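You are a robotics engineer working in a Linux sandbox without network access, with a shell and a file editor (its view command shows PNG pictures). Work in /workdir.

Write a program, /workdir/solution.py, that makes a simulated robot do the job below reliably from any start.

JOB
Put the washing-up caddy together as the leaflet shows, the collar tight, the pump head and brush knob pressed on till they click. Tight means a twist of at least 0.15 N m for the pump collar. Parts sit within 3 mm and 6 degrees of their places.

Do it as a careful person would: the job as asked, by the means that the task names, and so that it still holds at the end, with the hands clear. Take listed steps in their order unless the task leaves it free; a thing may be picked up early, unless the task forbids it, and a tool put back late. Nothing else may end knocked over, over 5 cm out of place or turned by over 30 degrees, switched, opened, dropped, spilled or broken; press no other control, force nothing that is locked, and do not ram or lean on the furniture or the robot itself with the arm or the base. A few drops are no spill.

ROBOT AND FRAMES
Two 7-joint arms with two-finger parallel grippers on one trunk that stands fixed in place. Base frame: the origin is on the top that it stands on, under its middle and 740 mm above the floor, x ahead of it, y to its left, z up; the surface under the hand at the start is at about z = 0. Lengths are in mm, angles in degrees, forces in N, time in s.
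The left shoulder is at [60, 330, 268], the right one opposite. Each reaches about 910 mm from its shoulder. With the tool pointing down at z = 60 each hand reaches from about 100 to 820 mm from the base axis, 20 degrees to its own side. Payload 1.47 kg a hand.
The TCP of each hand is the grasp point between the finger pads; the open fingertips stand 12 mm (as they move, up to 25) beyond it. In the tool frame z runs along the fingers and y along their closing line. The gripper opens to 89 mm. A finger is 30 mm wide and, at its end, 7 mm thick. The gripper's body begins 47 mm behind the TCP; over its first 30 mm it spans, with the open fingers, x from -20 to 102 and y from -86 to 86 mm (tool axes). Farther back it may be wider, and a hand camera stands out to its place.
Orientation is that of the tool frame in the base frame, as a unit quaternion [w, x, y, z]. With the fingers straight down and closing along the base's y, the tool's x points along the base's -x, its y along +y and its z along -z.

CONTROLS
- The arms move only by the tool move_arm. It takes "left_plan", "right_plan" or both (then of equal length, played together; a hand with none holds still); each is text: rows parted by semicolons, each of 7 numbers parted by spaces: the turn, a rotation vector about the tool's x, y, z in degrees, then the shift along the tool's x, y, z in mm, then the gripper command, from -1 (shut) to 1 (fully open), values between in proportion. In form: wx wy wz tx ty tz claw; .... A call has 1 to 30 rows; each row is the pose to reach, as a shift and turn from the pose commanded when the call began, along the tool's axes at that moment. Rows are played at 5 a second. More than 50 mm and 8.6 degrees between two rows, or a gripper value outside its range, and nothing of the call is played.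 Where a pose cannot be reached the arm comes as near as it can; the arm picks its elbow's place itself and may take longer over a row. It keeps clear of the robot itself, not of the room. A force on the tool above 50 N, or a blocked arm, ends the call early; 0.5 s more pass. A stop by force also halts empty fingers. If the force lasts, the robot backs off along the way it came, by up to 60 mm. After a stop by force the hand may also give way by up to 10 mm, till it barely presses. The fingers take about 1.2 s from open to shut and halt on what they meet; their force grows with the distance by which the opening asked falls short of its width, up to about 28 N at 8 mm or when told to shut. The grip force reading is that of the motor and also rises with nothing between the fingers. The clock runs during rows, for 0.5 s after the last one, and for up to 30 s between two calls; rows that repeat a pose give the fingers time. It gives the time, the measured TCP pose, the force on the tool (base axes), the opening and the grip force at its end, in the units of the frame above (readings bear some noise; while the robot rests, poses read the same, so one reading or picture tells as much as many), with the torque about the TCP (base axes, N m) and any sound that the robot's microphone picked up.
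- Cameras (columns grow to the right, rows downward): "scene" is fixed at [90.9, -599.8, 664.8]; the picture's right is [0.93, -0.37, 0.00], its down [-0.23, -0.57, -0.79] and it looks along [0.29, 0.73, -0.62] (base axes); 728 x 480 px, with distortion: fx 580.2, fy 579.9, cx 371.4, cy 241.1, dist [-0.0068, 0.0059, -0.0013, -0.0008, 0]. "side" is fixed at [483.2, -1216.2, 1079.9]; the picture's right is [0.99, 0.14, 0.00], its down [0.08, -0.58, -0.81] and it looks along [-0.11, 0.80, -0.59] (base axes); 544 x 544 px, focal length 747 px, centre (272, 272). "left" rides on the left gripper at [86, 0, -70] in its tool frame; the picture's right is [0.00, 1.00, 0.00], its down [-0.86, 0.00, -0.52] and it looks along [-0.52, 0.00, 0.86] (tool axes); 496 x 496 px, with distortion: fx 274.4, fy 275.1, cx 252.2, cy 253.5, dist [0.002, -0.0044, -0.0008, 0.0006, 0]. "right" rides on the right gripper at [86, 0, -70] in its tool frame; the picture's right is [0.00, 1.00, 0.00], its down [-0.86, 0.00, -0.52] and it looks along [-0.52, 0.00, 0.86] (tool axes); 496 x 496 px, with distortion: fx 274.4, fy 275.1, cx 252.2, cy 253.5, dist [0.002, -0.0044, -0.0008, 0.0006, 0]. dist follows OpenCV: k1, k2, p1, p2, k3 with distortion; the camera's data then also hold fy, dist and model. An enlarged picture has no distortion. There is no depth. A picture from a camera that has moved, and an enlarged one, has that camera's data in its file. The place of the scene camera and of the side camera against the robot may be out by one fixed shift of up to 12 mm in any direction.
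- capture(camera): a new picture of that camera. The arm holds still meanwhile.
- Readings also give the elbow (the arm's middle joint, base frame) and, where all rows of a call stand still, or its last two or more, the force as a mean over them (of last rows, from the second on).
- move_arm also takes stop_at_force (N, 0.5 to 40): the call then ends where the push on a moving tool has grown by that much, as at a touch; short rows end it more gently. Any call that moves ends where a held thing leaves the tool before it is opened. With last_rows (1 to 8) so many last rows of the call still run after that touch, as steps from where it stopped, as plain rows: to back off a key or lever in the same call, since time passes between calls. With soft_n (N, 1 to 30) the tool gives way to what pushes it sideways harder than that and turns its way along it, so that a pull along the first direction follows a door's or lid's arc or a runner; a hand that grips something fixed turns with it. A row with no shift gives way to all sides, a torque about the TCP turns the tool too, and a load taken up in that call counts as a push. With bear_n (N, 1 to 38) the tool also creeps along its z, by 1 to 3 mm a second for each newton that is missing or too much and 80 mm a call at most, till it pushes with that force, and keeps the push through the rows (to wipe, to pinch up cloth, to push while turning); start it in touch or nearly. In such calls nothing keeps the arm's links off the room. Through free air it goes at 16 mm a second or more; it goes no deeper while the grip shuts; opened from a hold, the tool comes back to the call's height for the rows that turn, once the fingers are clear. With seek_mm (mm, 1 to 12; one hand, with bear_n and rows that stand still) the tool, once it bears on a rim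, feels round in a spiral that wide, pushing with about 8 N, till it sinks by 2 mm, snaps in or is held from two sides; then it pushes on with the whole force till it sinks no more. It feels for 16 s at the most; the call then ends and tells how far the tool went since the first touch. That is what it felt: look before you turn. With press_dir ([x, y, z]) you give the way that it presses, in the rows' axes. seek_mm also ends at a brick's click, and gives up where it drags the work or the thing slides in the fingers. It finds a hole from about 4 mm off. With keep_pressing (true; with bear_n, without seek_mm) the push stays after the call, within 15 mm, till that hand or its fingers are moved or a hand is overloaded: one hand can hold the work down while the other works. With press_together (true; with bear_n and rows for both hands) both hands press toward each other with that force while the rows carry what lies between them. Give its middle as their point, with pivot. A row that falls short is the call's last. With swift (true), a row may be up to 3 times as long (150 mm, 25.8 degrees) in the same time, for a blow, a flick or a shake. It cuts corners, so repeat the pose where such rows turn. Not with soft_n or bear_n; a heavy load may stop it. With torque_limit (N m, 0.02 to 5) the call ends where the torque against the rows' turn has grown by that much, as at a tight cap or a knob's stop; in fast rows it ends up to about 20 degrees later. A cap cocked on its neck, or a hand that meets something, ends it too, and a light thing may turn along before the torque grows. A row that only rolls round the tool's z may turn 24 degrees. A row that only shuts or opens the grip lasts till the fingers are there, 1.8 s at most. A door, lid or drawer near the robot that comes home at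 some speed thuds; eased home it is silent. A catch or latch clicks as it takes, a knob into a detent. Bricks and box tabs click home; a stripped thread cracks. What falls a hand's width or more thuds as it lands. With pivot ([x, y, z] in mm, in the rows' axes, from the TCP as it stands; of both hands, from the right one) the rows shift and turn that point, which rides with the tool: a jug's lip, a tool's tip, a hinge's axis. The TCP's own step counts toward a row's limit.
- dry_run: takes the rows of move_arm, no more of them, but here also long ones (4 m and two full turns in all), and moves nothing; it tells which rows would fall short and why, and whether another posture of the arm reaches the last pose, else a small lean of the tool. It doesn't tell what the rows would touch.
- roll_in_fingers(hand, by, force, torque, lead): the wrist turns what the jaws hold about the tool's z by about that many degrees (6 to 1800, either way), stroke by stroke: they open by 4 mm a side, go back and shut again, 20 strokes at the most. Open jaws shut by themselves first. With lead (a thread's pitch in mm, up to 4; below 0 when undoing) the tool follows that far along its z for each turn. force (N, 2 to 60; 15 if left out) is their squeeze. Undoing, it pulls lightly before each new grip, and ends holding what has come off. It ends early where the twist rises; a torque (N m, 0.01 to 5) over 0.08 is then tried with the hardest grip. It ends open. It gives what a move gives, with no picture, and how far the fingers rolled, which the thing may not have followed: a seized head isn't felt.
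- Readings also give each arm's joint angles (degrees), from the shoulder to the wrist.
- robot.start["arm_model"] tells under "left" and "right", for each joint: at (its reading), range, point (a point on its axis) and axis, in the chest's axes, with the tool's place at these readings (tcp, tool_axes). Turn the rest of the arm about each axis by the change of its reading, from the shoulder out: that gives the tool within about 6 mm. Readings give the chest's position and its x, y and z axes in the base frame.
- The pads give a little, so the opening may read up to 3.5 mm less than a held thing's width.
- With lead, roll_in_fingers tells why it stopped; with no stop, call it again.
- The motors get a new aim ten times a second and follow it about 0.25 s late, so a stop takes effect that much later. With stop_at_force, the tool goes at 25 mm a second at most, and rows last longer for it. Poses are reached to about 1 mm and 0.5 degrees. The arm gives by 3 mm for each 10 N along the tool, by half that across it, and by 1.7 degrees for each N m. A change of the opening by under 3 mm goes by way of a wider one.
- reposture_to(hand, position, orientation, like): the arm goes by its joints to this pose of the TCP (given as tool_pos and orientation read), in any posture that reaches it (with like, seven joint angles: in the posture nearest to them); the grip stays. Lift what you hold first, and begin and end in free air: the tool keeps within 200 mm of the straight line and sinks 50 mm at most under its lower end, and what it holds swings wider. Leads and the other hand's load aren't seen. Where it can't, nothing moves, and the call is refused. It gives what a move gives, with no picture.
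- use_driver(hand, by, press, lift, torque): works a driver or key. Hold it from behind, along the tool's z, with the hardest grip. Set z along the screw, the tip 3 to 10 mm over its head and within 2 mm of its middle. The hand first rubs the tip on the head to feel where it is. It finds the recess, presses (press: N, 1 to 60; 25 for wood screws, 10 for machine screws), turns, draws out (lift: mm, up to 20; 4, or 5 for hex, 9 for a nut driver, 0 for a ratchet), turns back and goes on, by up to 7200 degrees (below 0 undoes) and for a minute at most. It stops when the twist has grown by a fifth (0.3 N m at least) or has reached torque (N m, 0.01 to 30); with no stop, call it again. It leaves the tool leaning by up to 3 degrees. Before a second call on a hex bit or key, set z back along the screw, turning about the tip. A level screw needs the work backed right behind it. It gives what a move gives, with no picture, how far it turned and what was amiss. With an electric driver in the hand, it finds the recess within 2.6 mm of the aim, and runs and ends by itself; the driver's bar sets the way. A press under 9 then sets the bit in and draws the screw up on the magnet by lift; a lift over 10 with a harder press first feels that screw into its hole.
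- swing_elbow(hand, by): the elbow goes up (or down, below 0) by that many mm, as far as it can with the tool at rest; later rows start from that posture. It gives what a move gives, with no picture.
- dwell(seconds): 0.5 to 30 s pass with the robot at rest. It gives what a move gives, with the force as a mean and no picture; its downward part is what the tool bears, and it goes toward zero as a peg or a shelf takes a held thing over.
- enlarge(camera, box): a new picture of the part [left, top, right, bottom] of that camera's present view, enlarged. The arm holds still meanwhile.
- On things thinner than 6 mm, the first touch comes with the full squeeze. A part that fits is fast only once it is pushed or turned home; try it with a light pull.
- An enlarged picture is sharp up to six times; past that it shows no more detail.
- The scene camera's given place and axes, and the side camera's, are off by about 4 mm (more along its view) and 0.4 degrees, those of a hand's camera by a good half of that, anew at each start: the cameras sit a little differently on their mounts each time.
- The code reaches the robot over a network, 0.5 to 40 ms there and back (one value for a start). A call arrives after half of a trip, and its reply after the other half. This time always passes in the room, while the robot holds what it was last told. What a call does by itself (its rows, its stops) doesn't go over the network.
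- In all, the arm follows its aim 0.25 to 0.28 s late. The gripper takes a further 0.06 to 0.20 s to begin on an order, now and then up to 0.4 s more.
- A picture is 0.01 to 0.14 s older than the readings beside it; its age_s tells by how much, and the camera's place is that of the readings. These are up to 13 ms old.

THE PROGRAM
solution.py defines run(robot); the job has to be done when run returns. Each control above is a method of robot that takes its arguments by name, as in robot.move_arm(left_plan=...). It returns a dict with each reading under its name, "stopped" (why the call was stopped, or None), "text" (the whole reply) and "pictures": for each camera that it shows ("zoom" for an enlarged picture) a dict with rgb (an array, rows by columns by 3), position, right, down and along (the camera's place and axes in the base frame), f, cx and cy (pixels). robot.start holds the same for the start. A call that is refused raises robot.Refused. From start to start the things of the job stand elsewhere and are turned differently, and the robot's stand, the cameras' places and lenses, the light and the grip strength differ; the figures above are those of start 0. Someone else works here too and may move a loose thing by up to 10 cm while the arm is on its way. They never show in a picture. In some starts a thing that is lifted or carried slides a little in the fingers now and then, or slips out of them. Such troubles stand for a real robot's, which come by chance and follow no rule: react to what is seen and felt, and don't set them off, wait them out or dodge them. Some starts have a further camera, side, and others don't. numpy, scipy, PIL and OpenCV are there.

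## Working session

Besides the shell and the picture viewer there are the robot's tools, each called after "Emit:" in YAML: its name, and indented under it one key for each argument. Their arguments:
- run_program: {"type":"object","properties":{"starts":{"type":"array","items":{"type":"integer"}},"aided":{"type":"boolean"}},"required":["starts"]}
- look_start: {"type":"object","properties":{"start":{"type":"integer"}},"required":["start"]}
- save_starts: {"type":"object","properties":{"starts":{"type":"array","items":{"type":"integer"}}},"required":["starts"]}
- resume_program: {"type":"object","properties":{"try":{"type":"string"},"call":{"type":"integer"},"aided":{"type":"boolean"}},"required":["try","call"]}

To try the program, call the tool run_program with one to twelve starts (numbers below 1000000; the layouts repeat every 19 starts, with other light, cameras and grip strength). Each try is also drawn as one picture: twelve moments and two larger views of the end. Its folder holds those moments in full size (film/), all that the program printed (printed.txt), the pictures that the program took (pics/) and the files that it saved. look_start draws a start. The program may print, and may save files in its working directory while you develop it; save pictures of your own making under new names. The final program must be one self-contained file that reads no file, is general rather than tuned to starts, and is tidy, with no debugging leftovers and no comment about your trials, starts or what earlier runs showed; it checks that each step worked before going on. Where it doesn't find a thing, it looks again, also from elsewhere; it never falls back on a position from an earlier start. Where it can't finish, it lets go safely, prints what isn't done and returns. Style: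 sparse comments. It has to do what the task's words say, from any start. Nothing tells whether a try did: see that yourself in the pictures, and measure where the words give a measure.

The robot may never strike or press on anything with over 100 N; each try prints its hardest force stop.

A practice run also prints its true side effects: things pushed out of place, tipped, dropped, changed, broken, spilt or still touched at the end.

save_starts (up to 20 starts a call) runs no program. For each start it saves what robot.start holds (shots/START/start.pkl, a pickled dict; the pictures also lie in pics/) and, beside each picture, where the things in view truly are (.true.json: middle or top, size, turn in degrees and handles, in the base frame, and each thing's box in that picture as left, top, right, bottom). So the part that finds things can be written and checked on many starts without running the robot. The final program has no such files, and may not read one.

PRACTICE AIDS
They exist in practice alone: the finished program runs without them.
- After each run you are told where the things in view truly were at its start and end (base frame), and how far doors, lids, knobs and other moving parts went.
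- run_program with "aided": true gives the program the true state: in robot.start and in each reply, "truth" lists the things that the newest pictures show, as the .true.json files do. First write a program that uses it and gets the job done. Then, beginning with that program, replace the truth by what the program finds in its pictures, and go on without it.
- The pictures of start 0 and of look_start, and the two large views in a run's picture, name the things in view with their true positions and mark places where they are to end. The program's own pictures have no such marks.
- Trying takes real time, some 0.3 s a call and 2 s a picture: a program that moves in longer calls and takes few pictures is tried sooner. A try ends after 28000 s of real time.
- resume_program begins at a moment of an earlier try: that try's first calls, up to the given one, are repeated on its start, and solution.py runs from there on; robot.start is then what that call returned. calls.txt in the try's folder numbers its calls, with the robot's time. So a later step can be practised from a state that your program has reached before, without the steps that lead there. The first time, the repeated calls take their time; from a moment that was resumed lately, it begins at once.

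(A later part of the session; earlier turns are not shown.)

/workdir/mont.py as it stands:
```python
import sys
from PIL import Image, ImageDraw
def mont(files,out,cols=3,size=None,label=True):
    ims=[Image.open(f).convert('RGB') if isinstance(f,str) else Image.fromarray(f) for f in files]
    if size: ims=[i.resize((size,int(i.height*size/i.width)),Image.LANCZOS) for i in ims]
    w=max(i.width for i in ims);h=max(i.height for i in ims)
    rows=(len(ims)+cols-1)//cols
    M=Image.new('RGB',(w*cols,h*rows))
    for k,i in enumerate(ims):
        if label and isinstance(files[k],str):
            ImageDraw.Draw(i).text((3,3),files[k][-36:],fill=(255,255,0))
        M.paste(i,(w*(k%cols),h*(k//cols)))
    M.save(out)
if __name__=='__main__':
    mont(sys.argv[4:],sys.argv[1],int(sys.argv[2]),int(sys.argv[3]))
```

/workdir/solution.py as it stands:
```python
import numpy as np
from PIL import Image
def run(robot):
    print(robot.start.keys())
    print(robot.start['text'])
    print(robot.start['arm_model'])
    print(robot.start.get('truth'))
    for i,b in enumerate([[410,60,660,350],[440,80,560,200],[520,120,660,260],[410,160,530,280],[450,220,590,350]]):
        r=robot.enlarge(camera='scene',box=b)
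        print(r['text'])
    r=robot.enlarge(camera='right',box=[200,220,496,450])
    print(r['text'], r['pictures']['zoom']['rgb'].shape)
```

View /workdir/v/a.png

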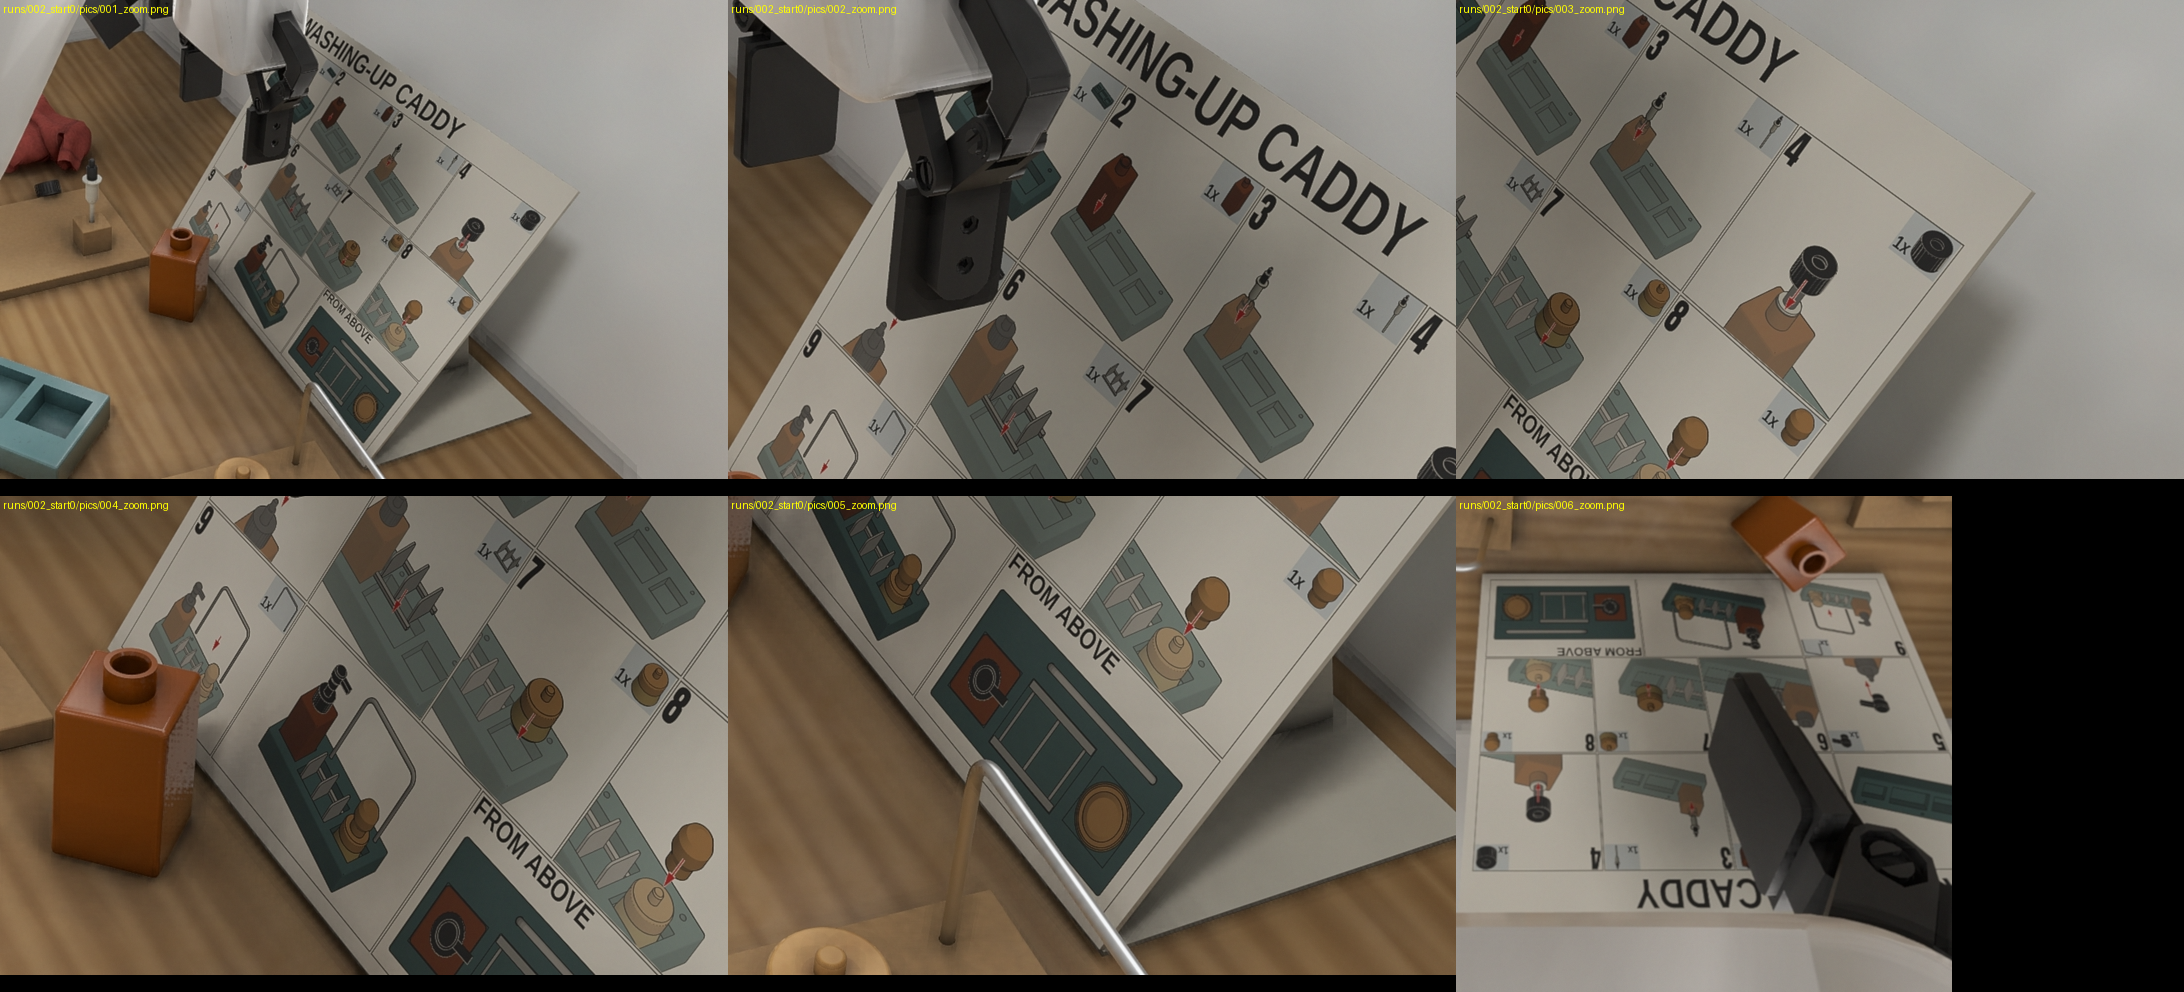

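```bash
cd /workdir; python3 - <<'E'
import pickle,json,glob
short={'caddy base':'base','square soap bottle':'bottle','soap pump':'pump','sponge grate':'grate','brush head':'bhead','cloth rail':'rail','pump collar':'collar','pump head':'phead','brush knob':'knob','pump packing':'ppack','rail packing':'rpack','leaflet':'leaf'}
for s in range(19):
    d=pickle.load(open(f'/workdir/shots/{s}/start.pkl','rb'))
    T={}
    for f in glob.glob(f'/workdir/shots/{s}/pics/*.true.json'):
        for t in json.load(open(f))['things']: T[t['name']]=t
    print(s,list(d['pictures']),d['left_tool_pos'],d['right_tool_pos'],d['chest position'],d['pictures']['scene']['position'])
    o=''
    for n in list(short)+[n for n in T if n not in short]:
        if n not in T: o+=f' {n}:NONE';continue
        t=T[n]
        o+=f" {short.get(n,n)}:{[int(x) for x in t['centre']]}y{t.get('yaw',0):.0f}"+(f"t{t.get('tilt')}" if t.get('tilt') else '')
        if n not in short: o+=str(t.get('size'))
    print('   ',o.replace(', ',','))
    sz=tuple((n,tuple(T[n]['size'])) for n in short if n in T)
    if s==0: sz0=dict(sz)
    for n,z in sz:
        if sz0[n]!=z: print('   DIFF',n,z)
E
python3 mont.py v/a.png 4 500 shots/{0,1,2,3,4,5,6,7,8,9,10,11,12,13,14,15,16,17,18}/pics/000_scene.png
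```

```text
0 ['scene', 'right', 'left', 'side'] [515.1, 379.2, 271.7] [385.8, -66.9, 358.5] [-0.2, -0.0, 268.0] [  90.9 -599.8  664.8]
     base:[212,70,18]y131 bottle:[464,155,48]y136 pump:[411,280,74]y-90t1 grate:[308,-220,40]y-84 bhead:[386,-136,44]y-94 rail:[448,-180,67]y-4 collar:[401,416,16]y165t38 phead:[285,442,12]y-94 knob:[390,-235,43]y160 ppack:[355,320,24]y-90 rpack:[368,-175,12]y-94 leaf:[615,80,133]y-90 red baby t-shirt:[423,567,20]y0None
1 ['scene', 'right', 'left', 'side'] [378.1, 102.3, 353.8] [399.7, -233.4, 284.0] [0.1, 0.1, 267.9] [107.5 722.  604.3]
     base:[217,-26,18]y-170 bottle:[338,326,62]y-179 pump:[360,230,74]y-90 grate:[236,-219,40]y-86 bhead:[313,-174,44]y-86 rail:[381,-209,67]y4 collar:[253,193,23]y91 phead:[307,268,26]y172 knob:[319,-253,43]y-86 ppack:[305,270,24]y-90 rpack:[301,-214,12]y-86 leaf:[548,72,133]y-94 yellow baby t-shirt:[373,-429,23]y0None
2 ['scene', 'right', 'left', 'side'] [373.7, 117.2, 337.4] [439.2, -146.2, 266.4] [0.0, -0.0, 268.0] [-91.1  -4.4 776.2]
     base:[330,-13,18]y-87 bottle:[152,173,48]y6 pump:[369,189,74]y-93t1 grate:[257,-281,40]y21 bhead:[354,-205,44]y54 rail:[408,-260,67]y2 collar:[308,365,9]y-15t180 phead:[217,-72,12]y134 knob:[345,-302,43]y-88 ppack:[316,232,24]y-93 rpack:[328,-263,12]y-88 leaf:[558,56,133]y-87 yellow baby t-shirt:[373,-480,23]y0None
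3 ['scene', 'right', 'left', 'side'] [364.5, 143.0, 327.3] [427.8, -176.5, 292.4] [-0.1, 0.1, 268.1] [523.6 629.7 608.6]
     base:[258,7,18]y-9 bottle:[351,273,62]y72 pump:[422,199,74]y-81t1 grate:[297,-274,40]y-91 bhead:[377,-236,44]y-91 rail:[441,-278,67]y-1 collar:[270,245,23]y174 phead:[488,12,12]y81 knob:[375,-337,43]y138 ppack:[360,230,24]y-81 rpack:[361,-276,12]y-91 leaf:[615,-20,133]y-90 yellow baby t-shirt:[423,-479,23]y0None
4 ['scene', 'right', 'left', 'side'] [424.0, 185.5, 291.4] [447.7, -117.6, 280.8] [-0.0, 0.0, 268.1] [    8.9 -1036.8   659.7]
     base:[255,19,18]y-2 bottle:[210,269,48]y-95 pump:[408,233,74]y-87 grate:[281,-223,40]y-86 bhead:[358,-177,44]y-86 rail:[426,-212,67]y4 collar:[481,320,9]y131 phead:[284,350,26]y64 knob:[391,-281,43]y148 ppack:[351,270,24]y-87 rpack:[346,-218,12]y-86 leaf:[592,39,133]y-88 yellow baby t-shirt:[423,-430,23]y0None red baby t-shirt:[423,517,20]y0None
5 ['scene', 'right', 'left', 'side'] [370.4, 127.1, 362.5] [414.3, -206.3, 321.8] [0.1, 0.1, 268.0] [ -56.5 -380.9  840.2]
     base:[301,-26,18]y120 bottle:[352,273,62]y58 pump:[410,180,74]y-90t1 grate:[281,-255,40]y-91 bhead:[361,-216,44]y-91 rail:[426,-257,67]y-1 collar:[275,348,9]y-135t180 phead:[333,137,26]y0 knob:[360,-296,43]y-91 ppack:[355,220,24]y-90 rpack:[346,-256,12]y-91 leaf:[591,-8,133]y-87 yellow baby t-shirt:[423,-479,23]y0None
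6 ['scene', 'right', 'left', 'side'] [394.0, 243.2, 338.2] [374.1, -115.7, 341.3] [-0.3, 0.1, 268.0] [305.5 719.8 766.2]
     base:[361,84,18]y94 bottle:[149,424,53]y-67t17 pump:[336,289,74]y-98 grate:[197,-95,40]y-177 bhead:[286,-120,44]y-21 rail:[355,-146,67]y2 collar:[183,204,9]y160 phead:[388,249,12]y-167 knob:[322,-204,43]y-77 ppack:[287,336,24]y-98 rpack:[275,-150,12]y-88 leaf:[557,65,133]y-90 yellow baby t-shirt:[373,-379,23]y0None
7 ['scene', 'right', 'left', 'side'] [355.1, 164.7, 360.9] [372.5, -120.5, 319.7] [-0.0, -0.0, 268.2] [574.9 593.4 734.7]
     base:[354,26,18]y-106 bottle:[518,332,53]y-41t18 pump:[428,233,74]y-86 grate:[243,-219,40]y-86 bhead:[320,-173,44]y-86 rail:[388,-208,67]y4 collar:[362,276,23]y-165 phead:[220,334,12]y-177 knob:[339,-237,43]y39 ppack:[370,269,24]y-86 rpack:[308,-214,12]y-86 leaf:[593,-79,133]y-90 yellow baby t-shirt:[423,-430,23]y0None
8 ['scene', 'right', 'left', 'side'] [459.4, 56.6, 232.6] [363.1, -287.2, 322.6] [-0.0, -0.1, 267.9] [  348.8 -1115.    833. ]
     base:[209,-93,18]y-3 bottle:[212,185,48]y-4 pump:[431,131,74]y-91t1 grate:[251,-307,40]y-97 bhead:[335,-278,44]y-97 rail:[394,-325,67]y-7 collar:[507,276,9]y41 phead:[451,-15,12]y-178 knob:[313,-380,43]y34 ppack:[376,172,24]y-91 rpack:[315,-315,12]y-97 leaf:[603,-136,133]y-90 yellow baby t-shirt:[423,-529,23]y0None red baby t-shirt:[423,417,20]y0None
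9 ['scene', 'right', 'left', 'side'] [378.8, 98.7, 343.6] [374.4, -271.7, 344.3] [0.1, -0.1, 268.2] [ -79.6 -489.3  769.7]
     base:[275,-31,18]y-131 bottle:[195,248,48]y170 pump:[394,177,74]y-90t1 grate:[297,-279,40]y-93 bhead:[340,-200,44]y-4 rail:[442,-262,67]y-2 collar:[442,-18,9]y158 phead:[385,323,12]y176 knob:[372,-314,43]y-109 ppack:[338,217,24]y-90 rpack:[362,-260,12]y-92 leaf:[595,-128,133]y-89 yellow baby t-shirt:[423,-479,23]y0None
10 ['scene', 'right', 'left', 'side'] [353.0, 299.3, 331.1] [387.2, -58.7, 312.0] [-0.0, -0.0, 267.9] [ -77.5 -236.7  874.6]
     base:[232,126,18]y177 bottle:[532,473,26]y29t90 pump:[402,325,74]y-85 grate:[253,-148,40]y92 bhead:[336,-80,44]y-86 rail:[404,-116,67]y4 collar:[338,308,23]y-177 phead:[390,440,26]y82 knob:[342,-160,43]y-86 ppack:[344,360,24]y-85 rpack:[324,-121,12]y-86 leaf:[584,155,133]y-91 yellow baby t-shirt:[423,-330,23]y0None
11 ['scene', 'right', 'left', 'side'] [383.2, 81.2, 337.0] [366.8, -282.2, 330.8] [0.1, 0.0, 268.0] [  51.8 -433.   849.6]
     base:[236,-64,18]y-17 bottle:[306,269,62]y37 pump:[385,196,74]y-80 grate:[290,-266,40]y-86 bhead:[367,-221,44]y-86 rail:[434,-256,67]y4 collar:[438,-4,9]y-179 phead:[363,113,9]y-7t90 knob:[372,-300,43]y-86 ppack:[324,226,24]y-80 rpack:[355,-262,12]y-86 leaf:[610,-61,133]y-93 yellow baby t-shirt:[423,-479,23]y0None
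12 ['scene', 'right', 'left', 'side'] [386.6, 61.6, 292.1] [474.6, -444.5, 275.6] [0.1, 0.1, 267.9] [-94.8 -12.  773.9]
     base:[216,-76,18]y-45 bottle:[135,243,26]y-60t90 pump:[351,133,74]y-92 grate:[231,-349,40]y90 bhead:[305,-276,44]y-88 rail:[371,-313,67]y2 collar:[230,97,23]y-107 phead:[278,305,12]y97t180 knob:[334,-358,43]y-76 ppack:[297,174,24]y-92 rpack:[291,-316,12]y-88 leaf:[540,-129,133]y-93 yellow baby t-shirt:[373,-529,23]y0None red baby t-shirt:[373,417,20]y0None
13 ['scene', 'right', 'left', 'side'] [405.5, 223.6, 319.9] [381.7, -88.0, 292.6] [-0.1, -0.2, 267.9] [ 11.4 454.6 848.3]
     base:[393,39,18]y-117 bottle:[230,95,48]y-92 pump:[407,240,74]y-94t1 grate:[288,-260,40]y175 bhead:[371,-178,44]y-97 rail:[431,-225,67]y-7 collar:[351,297,23]y126 phead:[311,379,12]y-99 knob:[362,-257,43]y-97 ppack:[354,283,24]y-94 rpack:[352,-216,12]y-97 leaf:[608,23,133]y-90 red baby t-shirt:[423,517,20]y0None yellow baby t-shirt:[423,-430,23]y0None
14 ['scene', 'right', 'left', 'side'] [433.9, 161.1, 277.3] [352.0, -171.8, 327.1] [0.1, -0.0, 267.9] [170.6 640.6 688. ]
     base:[337,73,18]y-87 bottle:[455,81,48]y167 pump:[425,278,74]y-86t1 grate:[273,-170,40]y-92 bhead:[354,-134,44]y-92 rail:[418,-176,67]y-2 collar:[235,13,9]y103 phead:[220,243,12]y-112 knob:[351,-214,43]y-92 ppack:[367,314,24]y-86 rpack:[338,-173,12]y-92 leaf:[609,46,133]y-90 yellow baby t-shirt:[423,-380,23]y0None
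15 ['scene', 'right', 'left', 'side'] [414.1, 207.0, 283.0] [353.2, -169.2, 327.8] [-0.0, -0.1, 268.0] [243.1 672.2 666.6]
     base:[234,3,18]y18 bottle:[307,293,62]y162 pump:[360,230,74]y-90t1 grate:[229,-193,40]y-98 bhead:[314,-166,44]y-98 rail:[373,-215,67]y-8 collar:[157,195,9]y81 phead:[301,198,26]y-79 knob:[318,-255,43]y-103 ppack:[305,270,24]y-90 rpack:[294,-203,12]y-98 leaf:[545,40,133]y-86 yellow baby t-shirt:[373,-429,23]y0None red baby t-shirt:[373,517,20]y0None
16 ['scene', 'right', 'left', 'side'] [279.4, 664.8, 261.0] [383.1, -81.1, 346.4] [0.0, -0.1, 268.0] [-88.8  16.3 779.9]
     base:[347,91,18]y14 bottle:[156,408,26]y-11t90 pump:[410,330,74]y-90 grate:[255,-102,40]y-96 bhead:[339,-71,44]y-96 rail:[399,-117,67]y-6 collar:[335,247,9]y-74 phead:[336,402,26]y-90 knob:[334,-178,43]y15 ppack:[355,370,24]y-90 rpack:[319,-109,12]y-96 leaf:[596,97,133]y-88 red baby t-shirt:[423,617,20]y0None yellow baby t-shirt:[423,-329,23]y0None
17 ['scene', 'right', 'left', 'side'] [360.2, 153.5, 362.2] [409.8, -215.0, 274.4] [-0.0, 0.1, 267.9] [358.8 643.9 618.2]
     base:[240,-28,18]y4 bottle:[443,156,48]y145 pump:[388,242,74]y-93 grate:[299,-232,40]y-90 bhead:[379,-192,44]y-90 rail:[444,-231,67]y0 collar:[438,233,23]y-177 phead:[225,131,12]y138 knob:[394,-276,43]y150 ppack:[336,285,24]y-93 rpack:[364,-232,12]y-90 leaf:[615,30,133]y-90 yellow baby t-shirt:[423,-429,23]y0None
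18 ['scene', 'right', 'left', 'side'] [384.2, 75.7, 302.3] [549.6, -330.1, 302.3] [0.1, -0.0, 268.0] [104.7 715.1 674.4]
     base:[212,24,18]y169 bottle:[150,270,48]y-128 pump:[361,230,74]y-90t1 grate:[217,-231,40]y-91 bhead:[296,-212,44]y73 rail:[362,-235,67]y-1 collar:[383,-1,9]y-157 phead:[265,207,26]y-13 knob:[296,-273,43]y-91 ppack:[305,270,24]y-90 rpack:[282,-233,12]y-91 leaf:[535,51,133]y-89 yellow baby t-shirt:[373,-430,23]y0None
```

View /workdir/v/a.png

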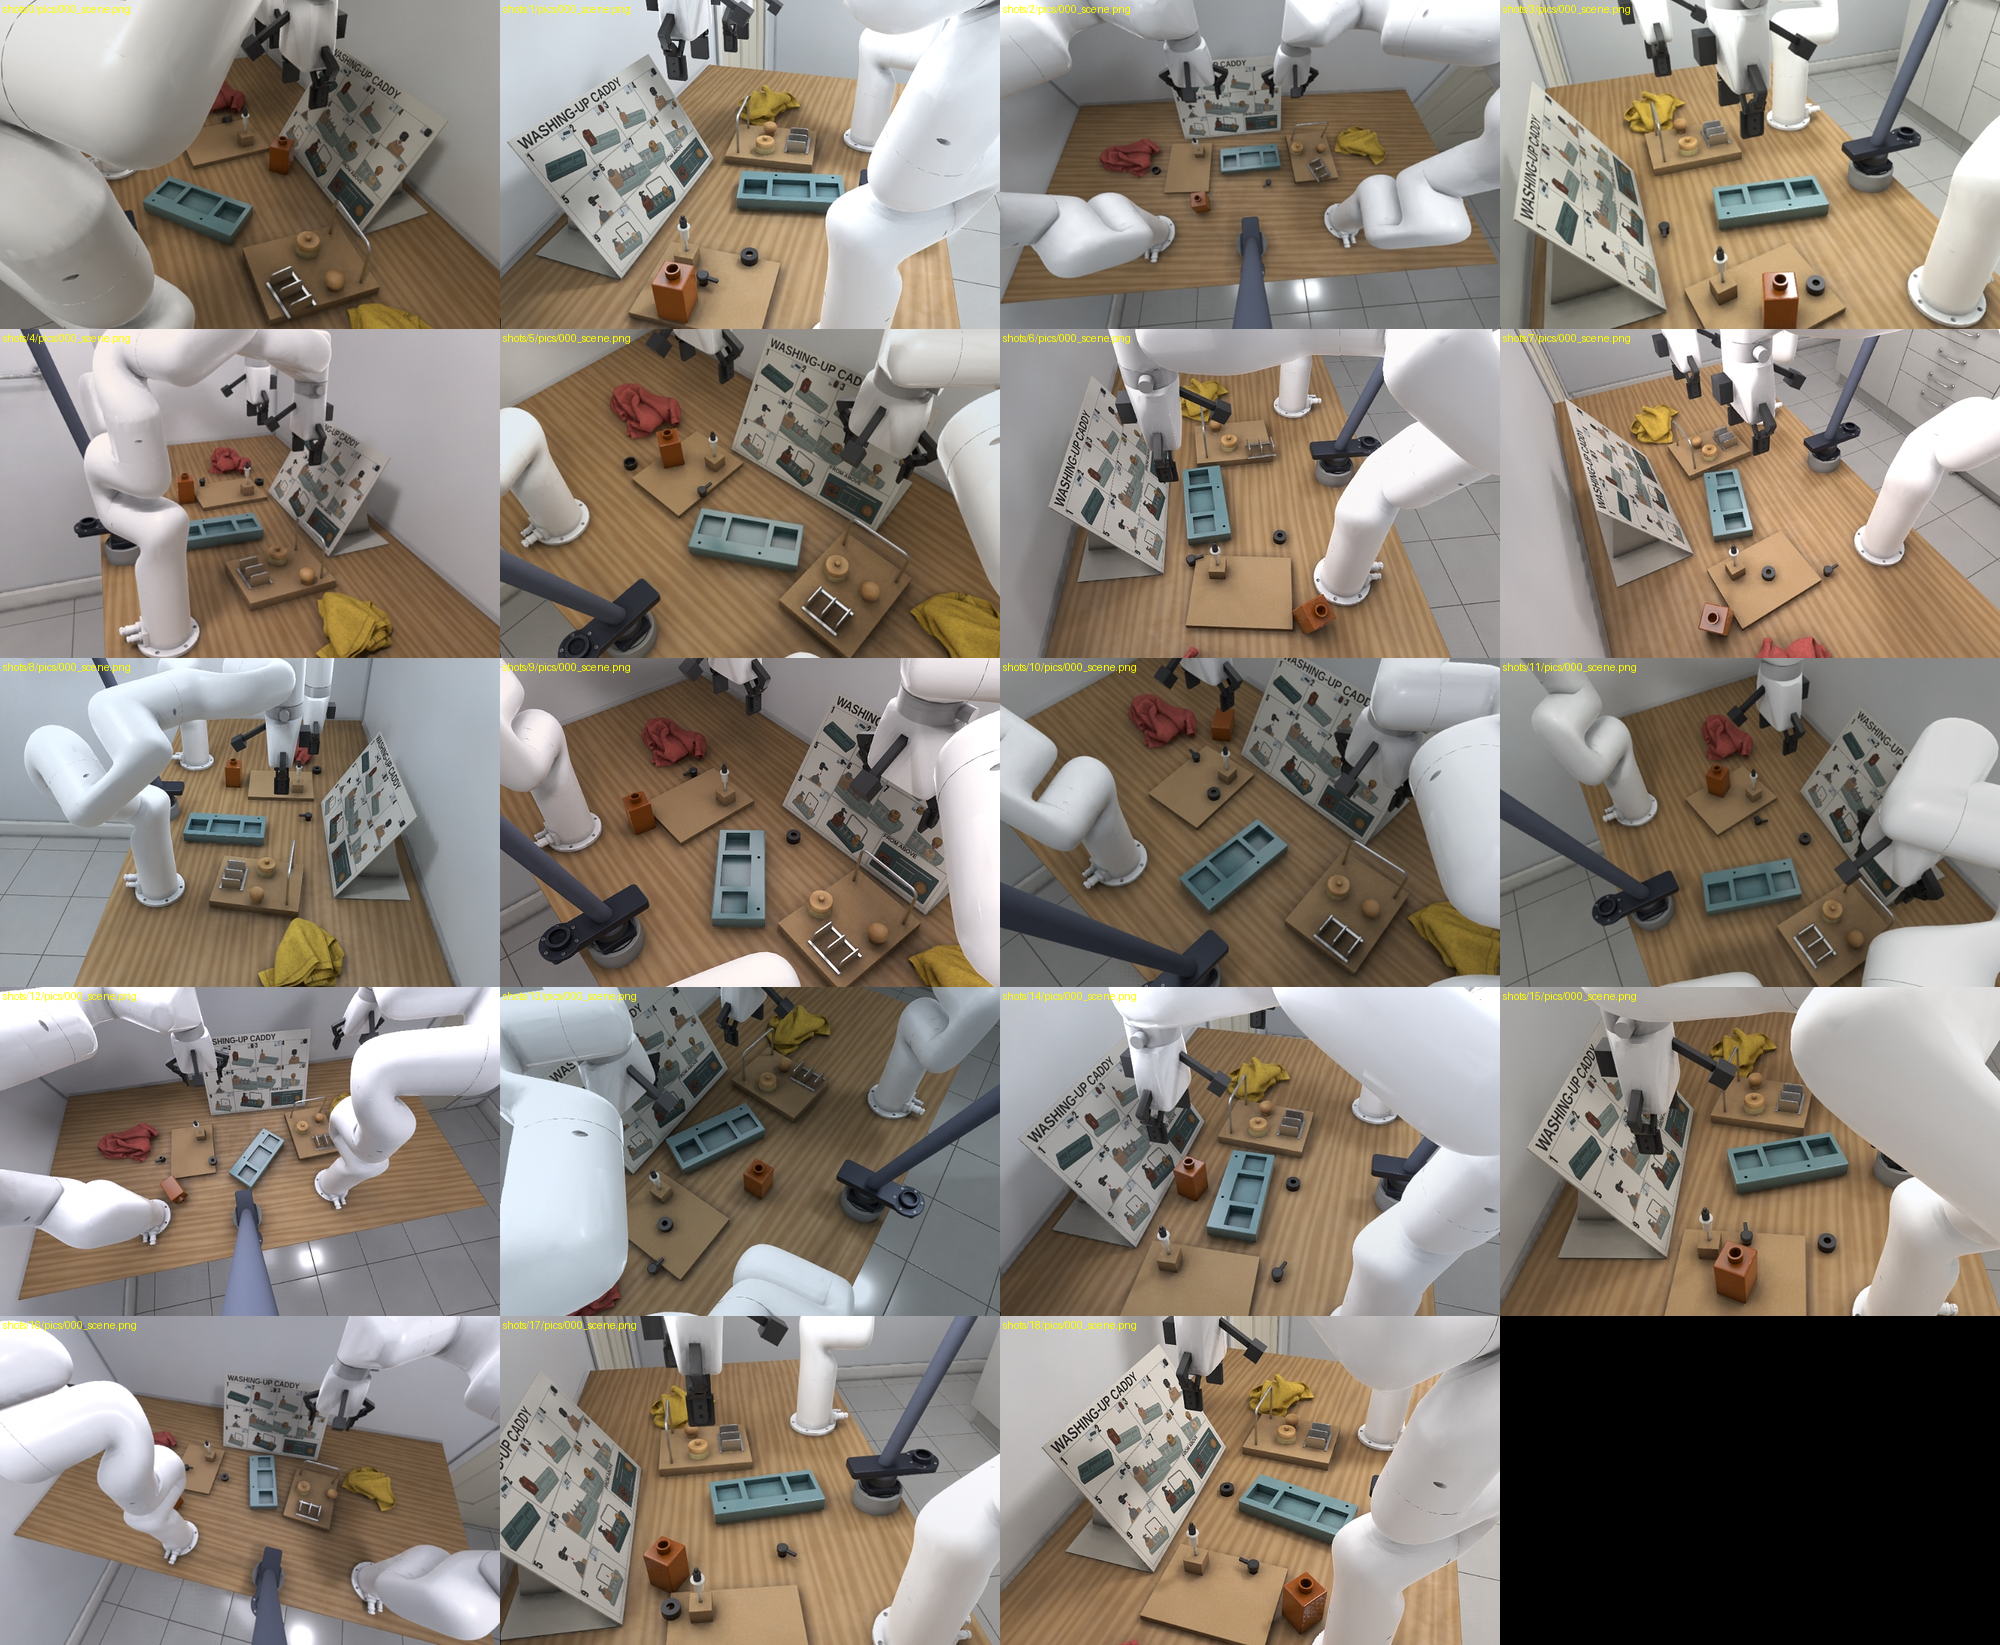

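Emit:
look_start:
  start: 12

```text
time_s: 0.0
left_tool_pos: [386.6, 61.6, 292.1]
left_orientation: [0.0, 0.0, 1.0, 0.0]
left_force: [0.1, -0.1, 0.1]
left_torque: [-0.01, 0.0, -0.01]
left_width: 88.9
left_finger_force: 0.1
left_joint angles: [36.0, -10.8, 3.2, 117.9, 0.6, 72.9, -141.1]
left_elbow: [55.5, 329.2, 563.9]
right_tool_pos: [474.6, -444.5, 275.6]
right_orientation: [0.001, -0.001, 1.0, 0.0]
right_force: [0.1, 0.5, 0.9]
right_torque: [0.01, 0.03, -0.01]
right_width: 88.6
right_finger_force: 0.0
right_joint angles: [-79.1, -18.0, 56.7, 118.5, 15.8, 72.2, 151.3]
right_elbow: [91.9, -262.1, 558.2]
chest position: [0.1, 0.1, 267.9]
chest axes: [[1.0, 0.0004, 0.0], [-0.0004, 1.0, 0.0], [0.0, 0.0, 1.0]]
head pan, tilt: [-10.4, 65.0]
pictures: runs/003_start12/pics/000_scene.png, runs/003_start12/pics/000_right.png, runs/003_start12/pics/000_left.png, runs/003_start12/pics/000_side.png
```

View /workdir/runs/002_start0/film.png

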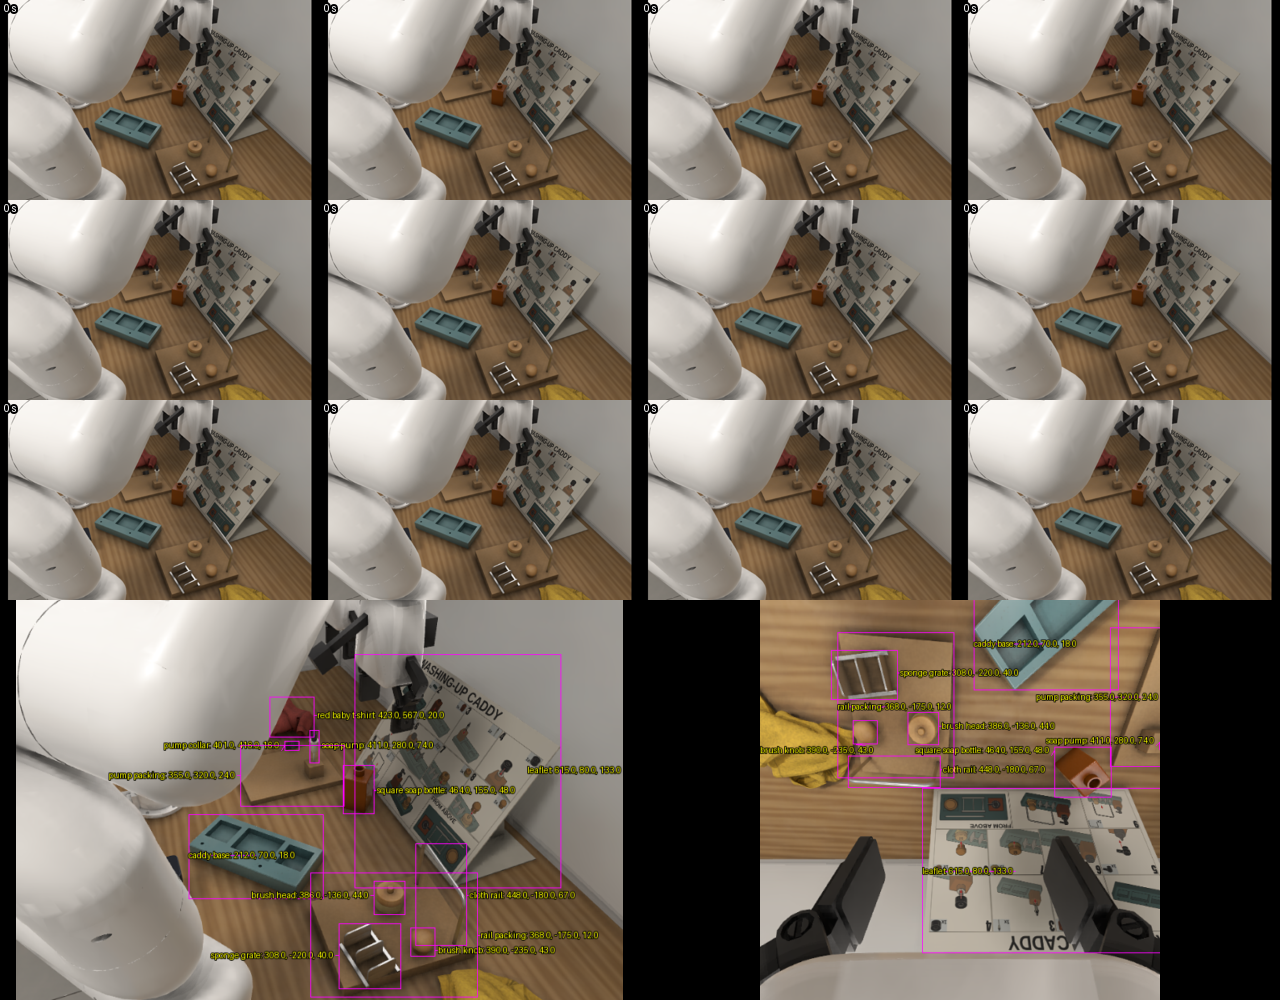

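```bash
cd /workdir; python3 mont.py v/a.png 2 900 runs/003_start12/pics/000_{scene,left,right,side}.png; python3 -c "
import cv2,scipy,numpy;print(cv2.__version__,scipy.__version__,numpy.__version__)"; pip list 2>/dev/null | head -40; which gcc g++ cc
```

```text
4.12.0 1.16.1 2.3.5which: no gcc in (/usr/local/sbin:/usr/local/bin:/usr/sbin:/usr/bin:/sbin:/bin)
which: no g++ in (/usr/local/sbin:/usr/local/bin:/usr/sbin:/usr/bin:/sbin:/bin)
which: no cc in (/usr/local/sbin:/usr/local/bin:/usr/sbin:/usr/bin:/sbin:/bin)
```

View /workdir/v/a.png

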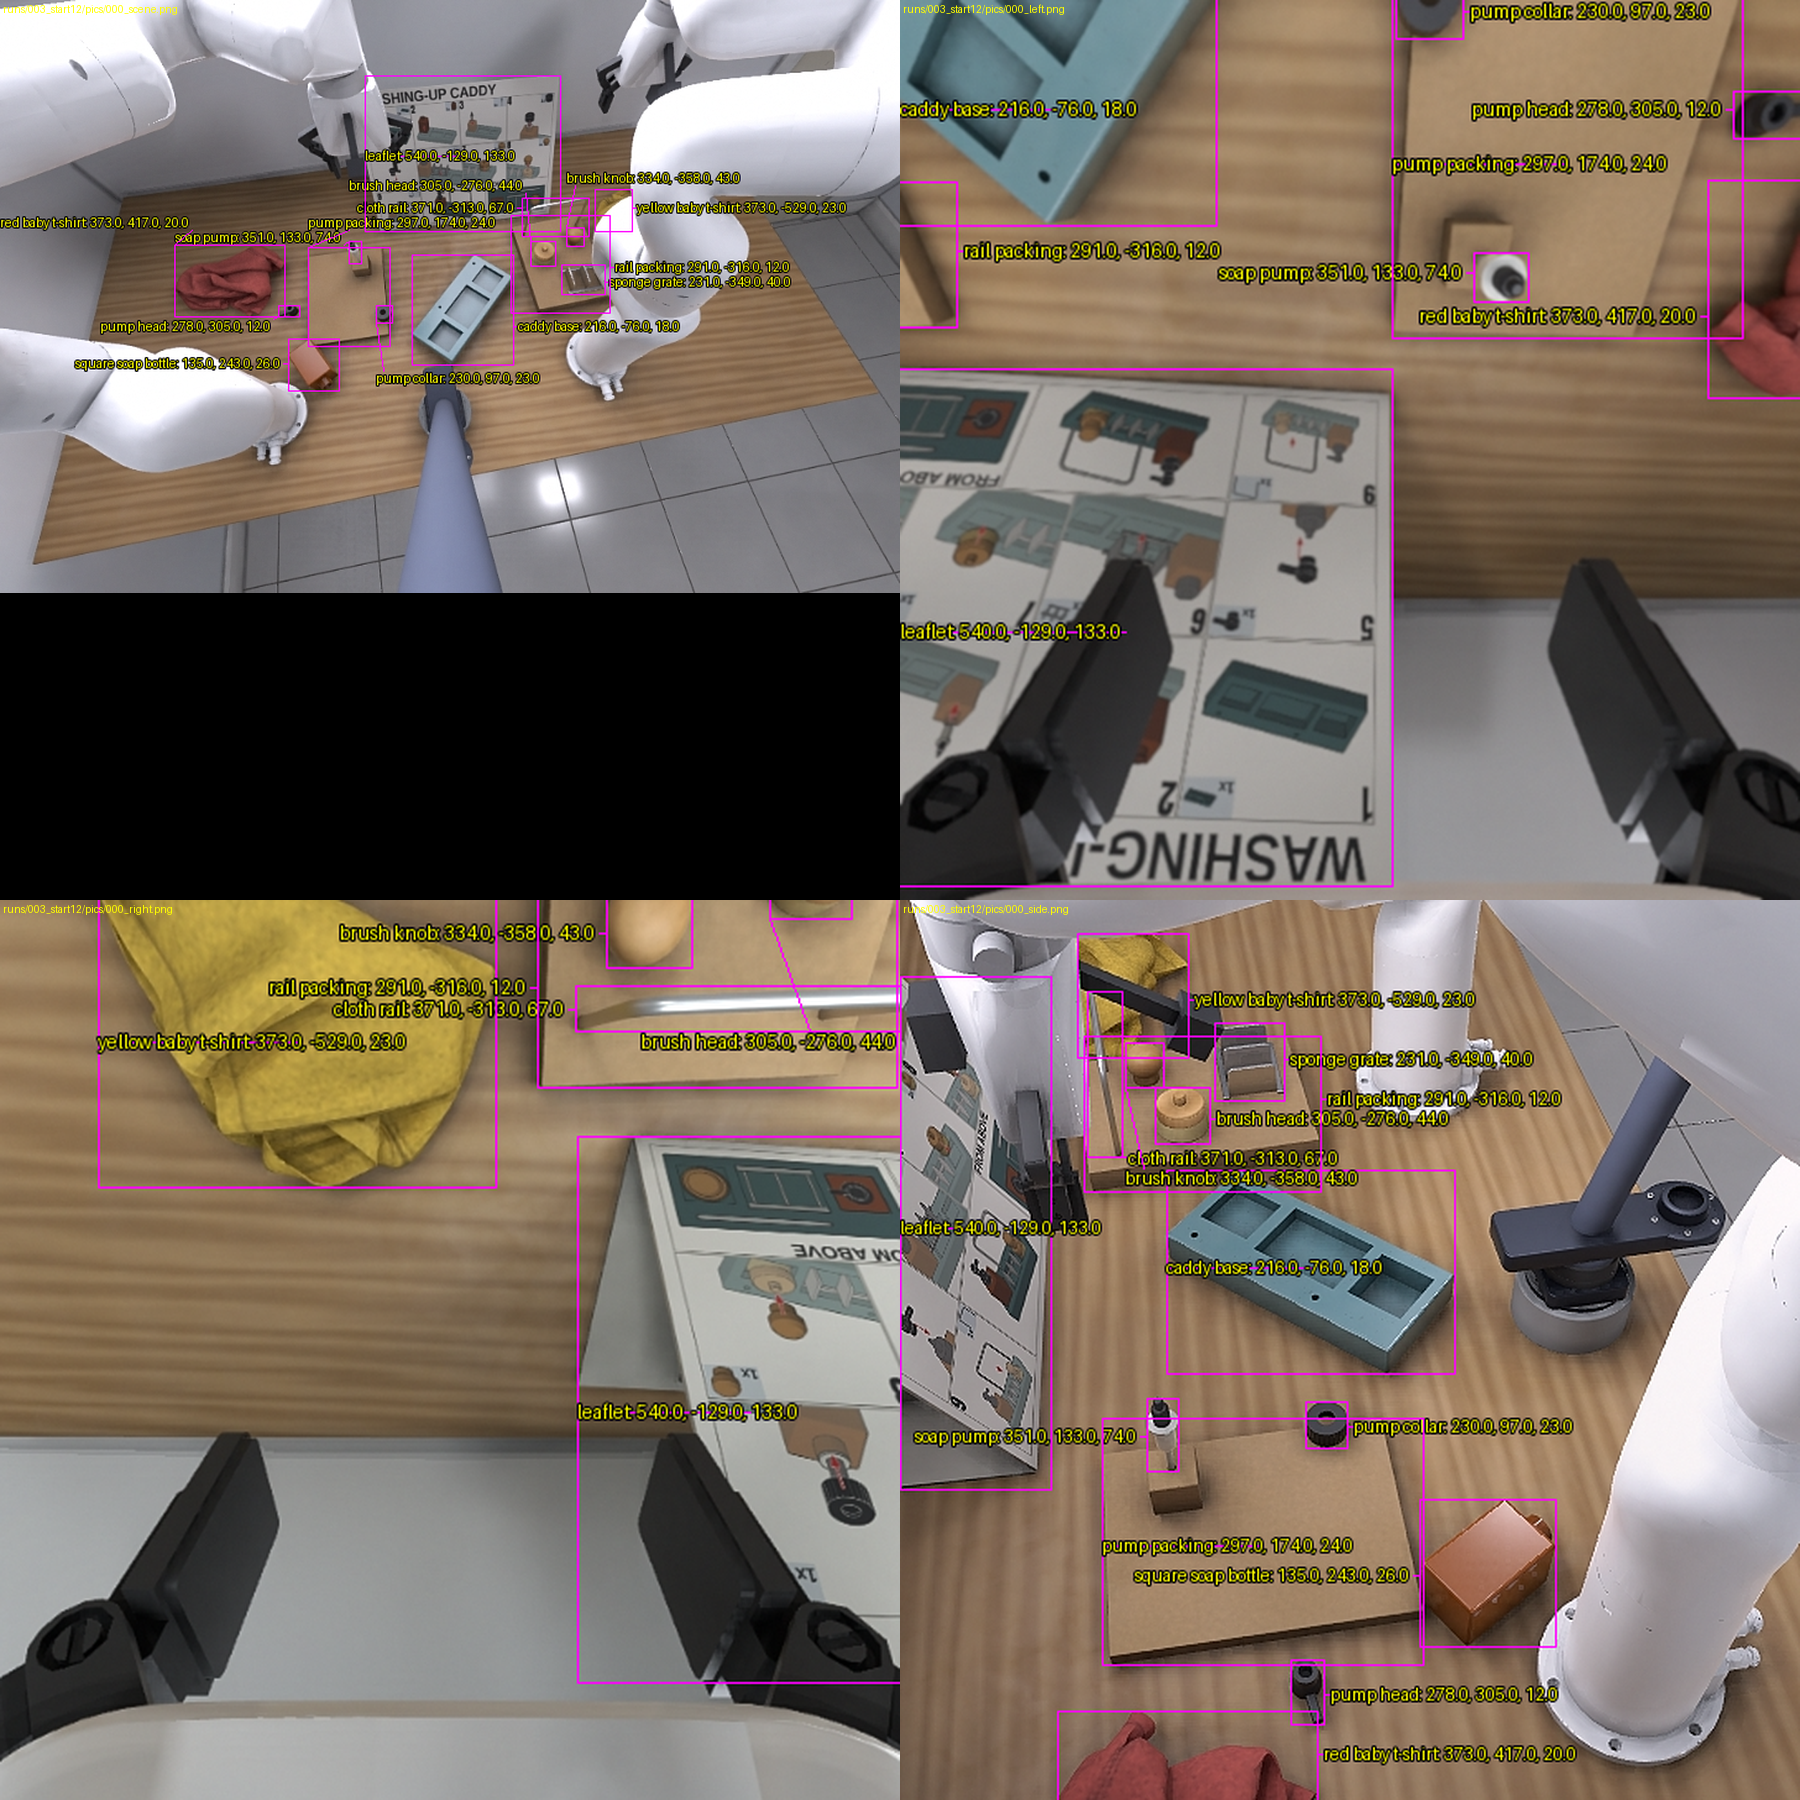

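```bash
cd /workdir; mkdir -p dev; cat > dev/lib0.py <<'E'
import numpy as np, pickle
from scipy.spatial.transform import Rotation as Rot
def unit(v): v=np.asarray(v,float); return v/np.linalg.norm(v)
def qmat(q): return Rot.from_quat([q[1],q[2],q[3],q[0]]).as_matrix()
def matq(R): q=Rot.from_matrix(R).as_quat(); return [float(q[3]),float(q[0]),float(q[1]),float(q[2])]
def rv(v): return Rot.from_rotvec(np.radians(v)).as_matrix()
def Rz(a): return rv([0,0,a])
DOWN=np.diag([-1.,1,-1])
CAMP=np.array([86.,0,-70]); CAMR=np.array([[0,1,0],[-0.856,0,-0.517],[-0.517,0,0.856]]).T
def lookpose(target,d,az,el):
    # camera looks along azimuth az, el degrees below level
    al=np.array([np.cos(np.radians(el))*np.cos(np.radians(az)),np.cos(np.radians(el))*np.sin(np.radians(az)),-np.sin(np.radians(el))])
    right=np.array([-np.sin(np.radians(az)),np.cos(np.radians(az)),0])
    C=np.array([right,np.cross(al,right),al]).T
    C=C@rv([-12,0,0])
    R=C@CAMR.T
    u,_,vt=np.linalg.svd(R);R=u@vt
    return np.asarray(target)-d*al-R@CAMP,R
class Bot:
    def __init__(s,robot):
        s.r=robot;s.last=robot.start;s.g={h:robot.start[h+'_width']/44.5-1 for h in('left','right')}
        s.truth={}; s.take(robot.start)
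    def take(s,r):
        if 'left_tool_pos' in r: s.last=r
        for t in r.get('truth') or []: s.truth[t['name']]=t
        return r
    def pose(s,h): return np.array(s.last[h+'_tool_pos']),qmat(s.last[h+'_orientation'])
    def move(s,h,p,R=None,g=None,step=45,astep=8,hold=0,**kw):
        p0,R0=s.pose(h)
        if R is None:R=R0
        if g is not None:s.g[h]=g
        w=np.degrees(Rot.from_matrix(R0.T@R).as_rotvec()); d=R0.T@(np.asarray(p)-p0)
        n=max(1,int(np.ceil(max(np.linalg.norm(w)/astep,np.linalg.norm(d)/step))))
        if n+hold>30:
            s.move(h,(p0+p)/2,R0@rv(w/2),g,step,astep,**kw); return s.move(h,p,R,g,step,astep,hold,**kw)
        rows=[np.r_[w*k/n,d*k/n,np.clip(s.g[h],-1,1)] for k in list(range(1,n+1))+[n]*hold]
        r=s.take(s.r.move_arm(**{h+'_plan':';'.join(' '.join('%.3f'%x for x in r) for r in rows)},**kw))
        p1,R1=s.pose(h)
        print(h,'err',np.round(p1-p,1),round(np.degrees(Rot.from_matrix(R1.T@R).magnitude()),2),r['stopped'],r[h+'_joint angles'],r[h+'_force'],r[h+'_width'],list(r.get('pictures',{})))
        return r
    def zoom(s,cam,box):
        return s.take(s.r.enlarge(camera=cam,box=[int(x) for x in box]))
    def zoomat(s,h,P,size):
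        p,R=s.pose(h);c=(R@CAMR).T@(np.asarray(P)-p-R@CAMP);u=c[:2]/c[2]*274.5+[252,253];k=max(41,size/2/c[2]*274.5)
        u=np.clip(u,k,496-k)
        return s.zoom(h,[u[0]-k,u[1]-k,u[0]+k,u[1]+k])
E
cat dev/lib0.py - > solution.py <<'E'
def run(robot):
    b=Bot(robot)
    r=b.move('right',[300,-420,380]); print(r['text'])
    r=b.move('left',[300,400,380])
    T=b.truth
    p,R=lookpose([548,72,133],330,-4,35)
    print(p,R)
    b.move('left',p,R)
    robot.capture(camera='left')
    for y in (60,160,260):
        for x in (70,190,310):
            b.zoom('left',[x,y,x+130,y+130])
    b.move('left',[300,150,300],DOWN)
    c=np.array([217,-26,35])
    p,R=lookpose(c,260,10,89.9); b.move('left',p,R)
    b.zoomat('left',c,260)
    for k in(-78,0,78):
        b.zoomat('left',c+Rz(-170)@[k,0,0],120)
E
```

```text
(no output)
```

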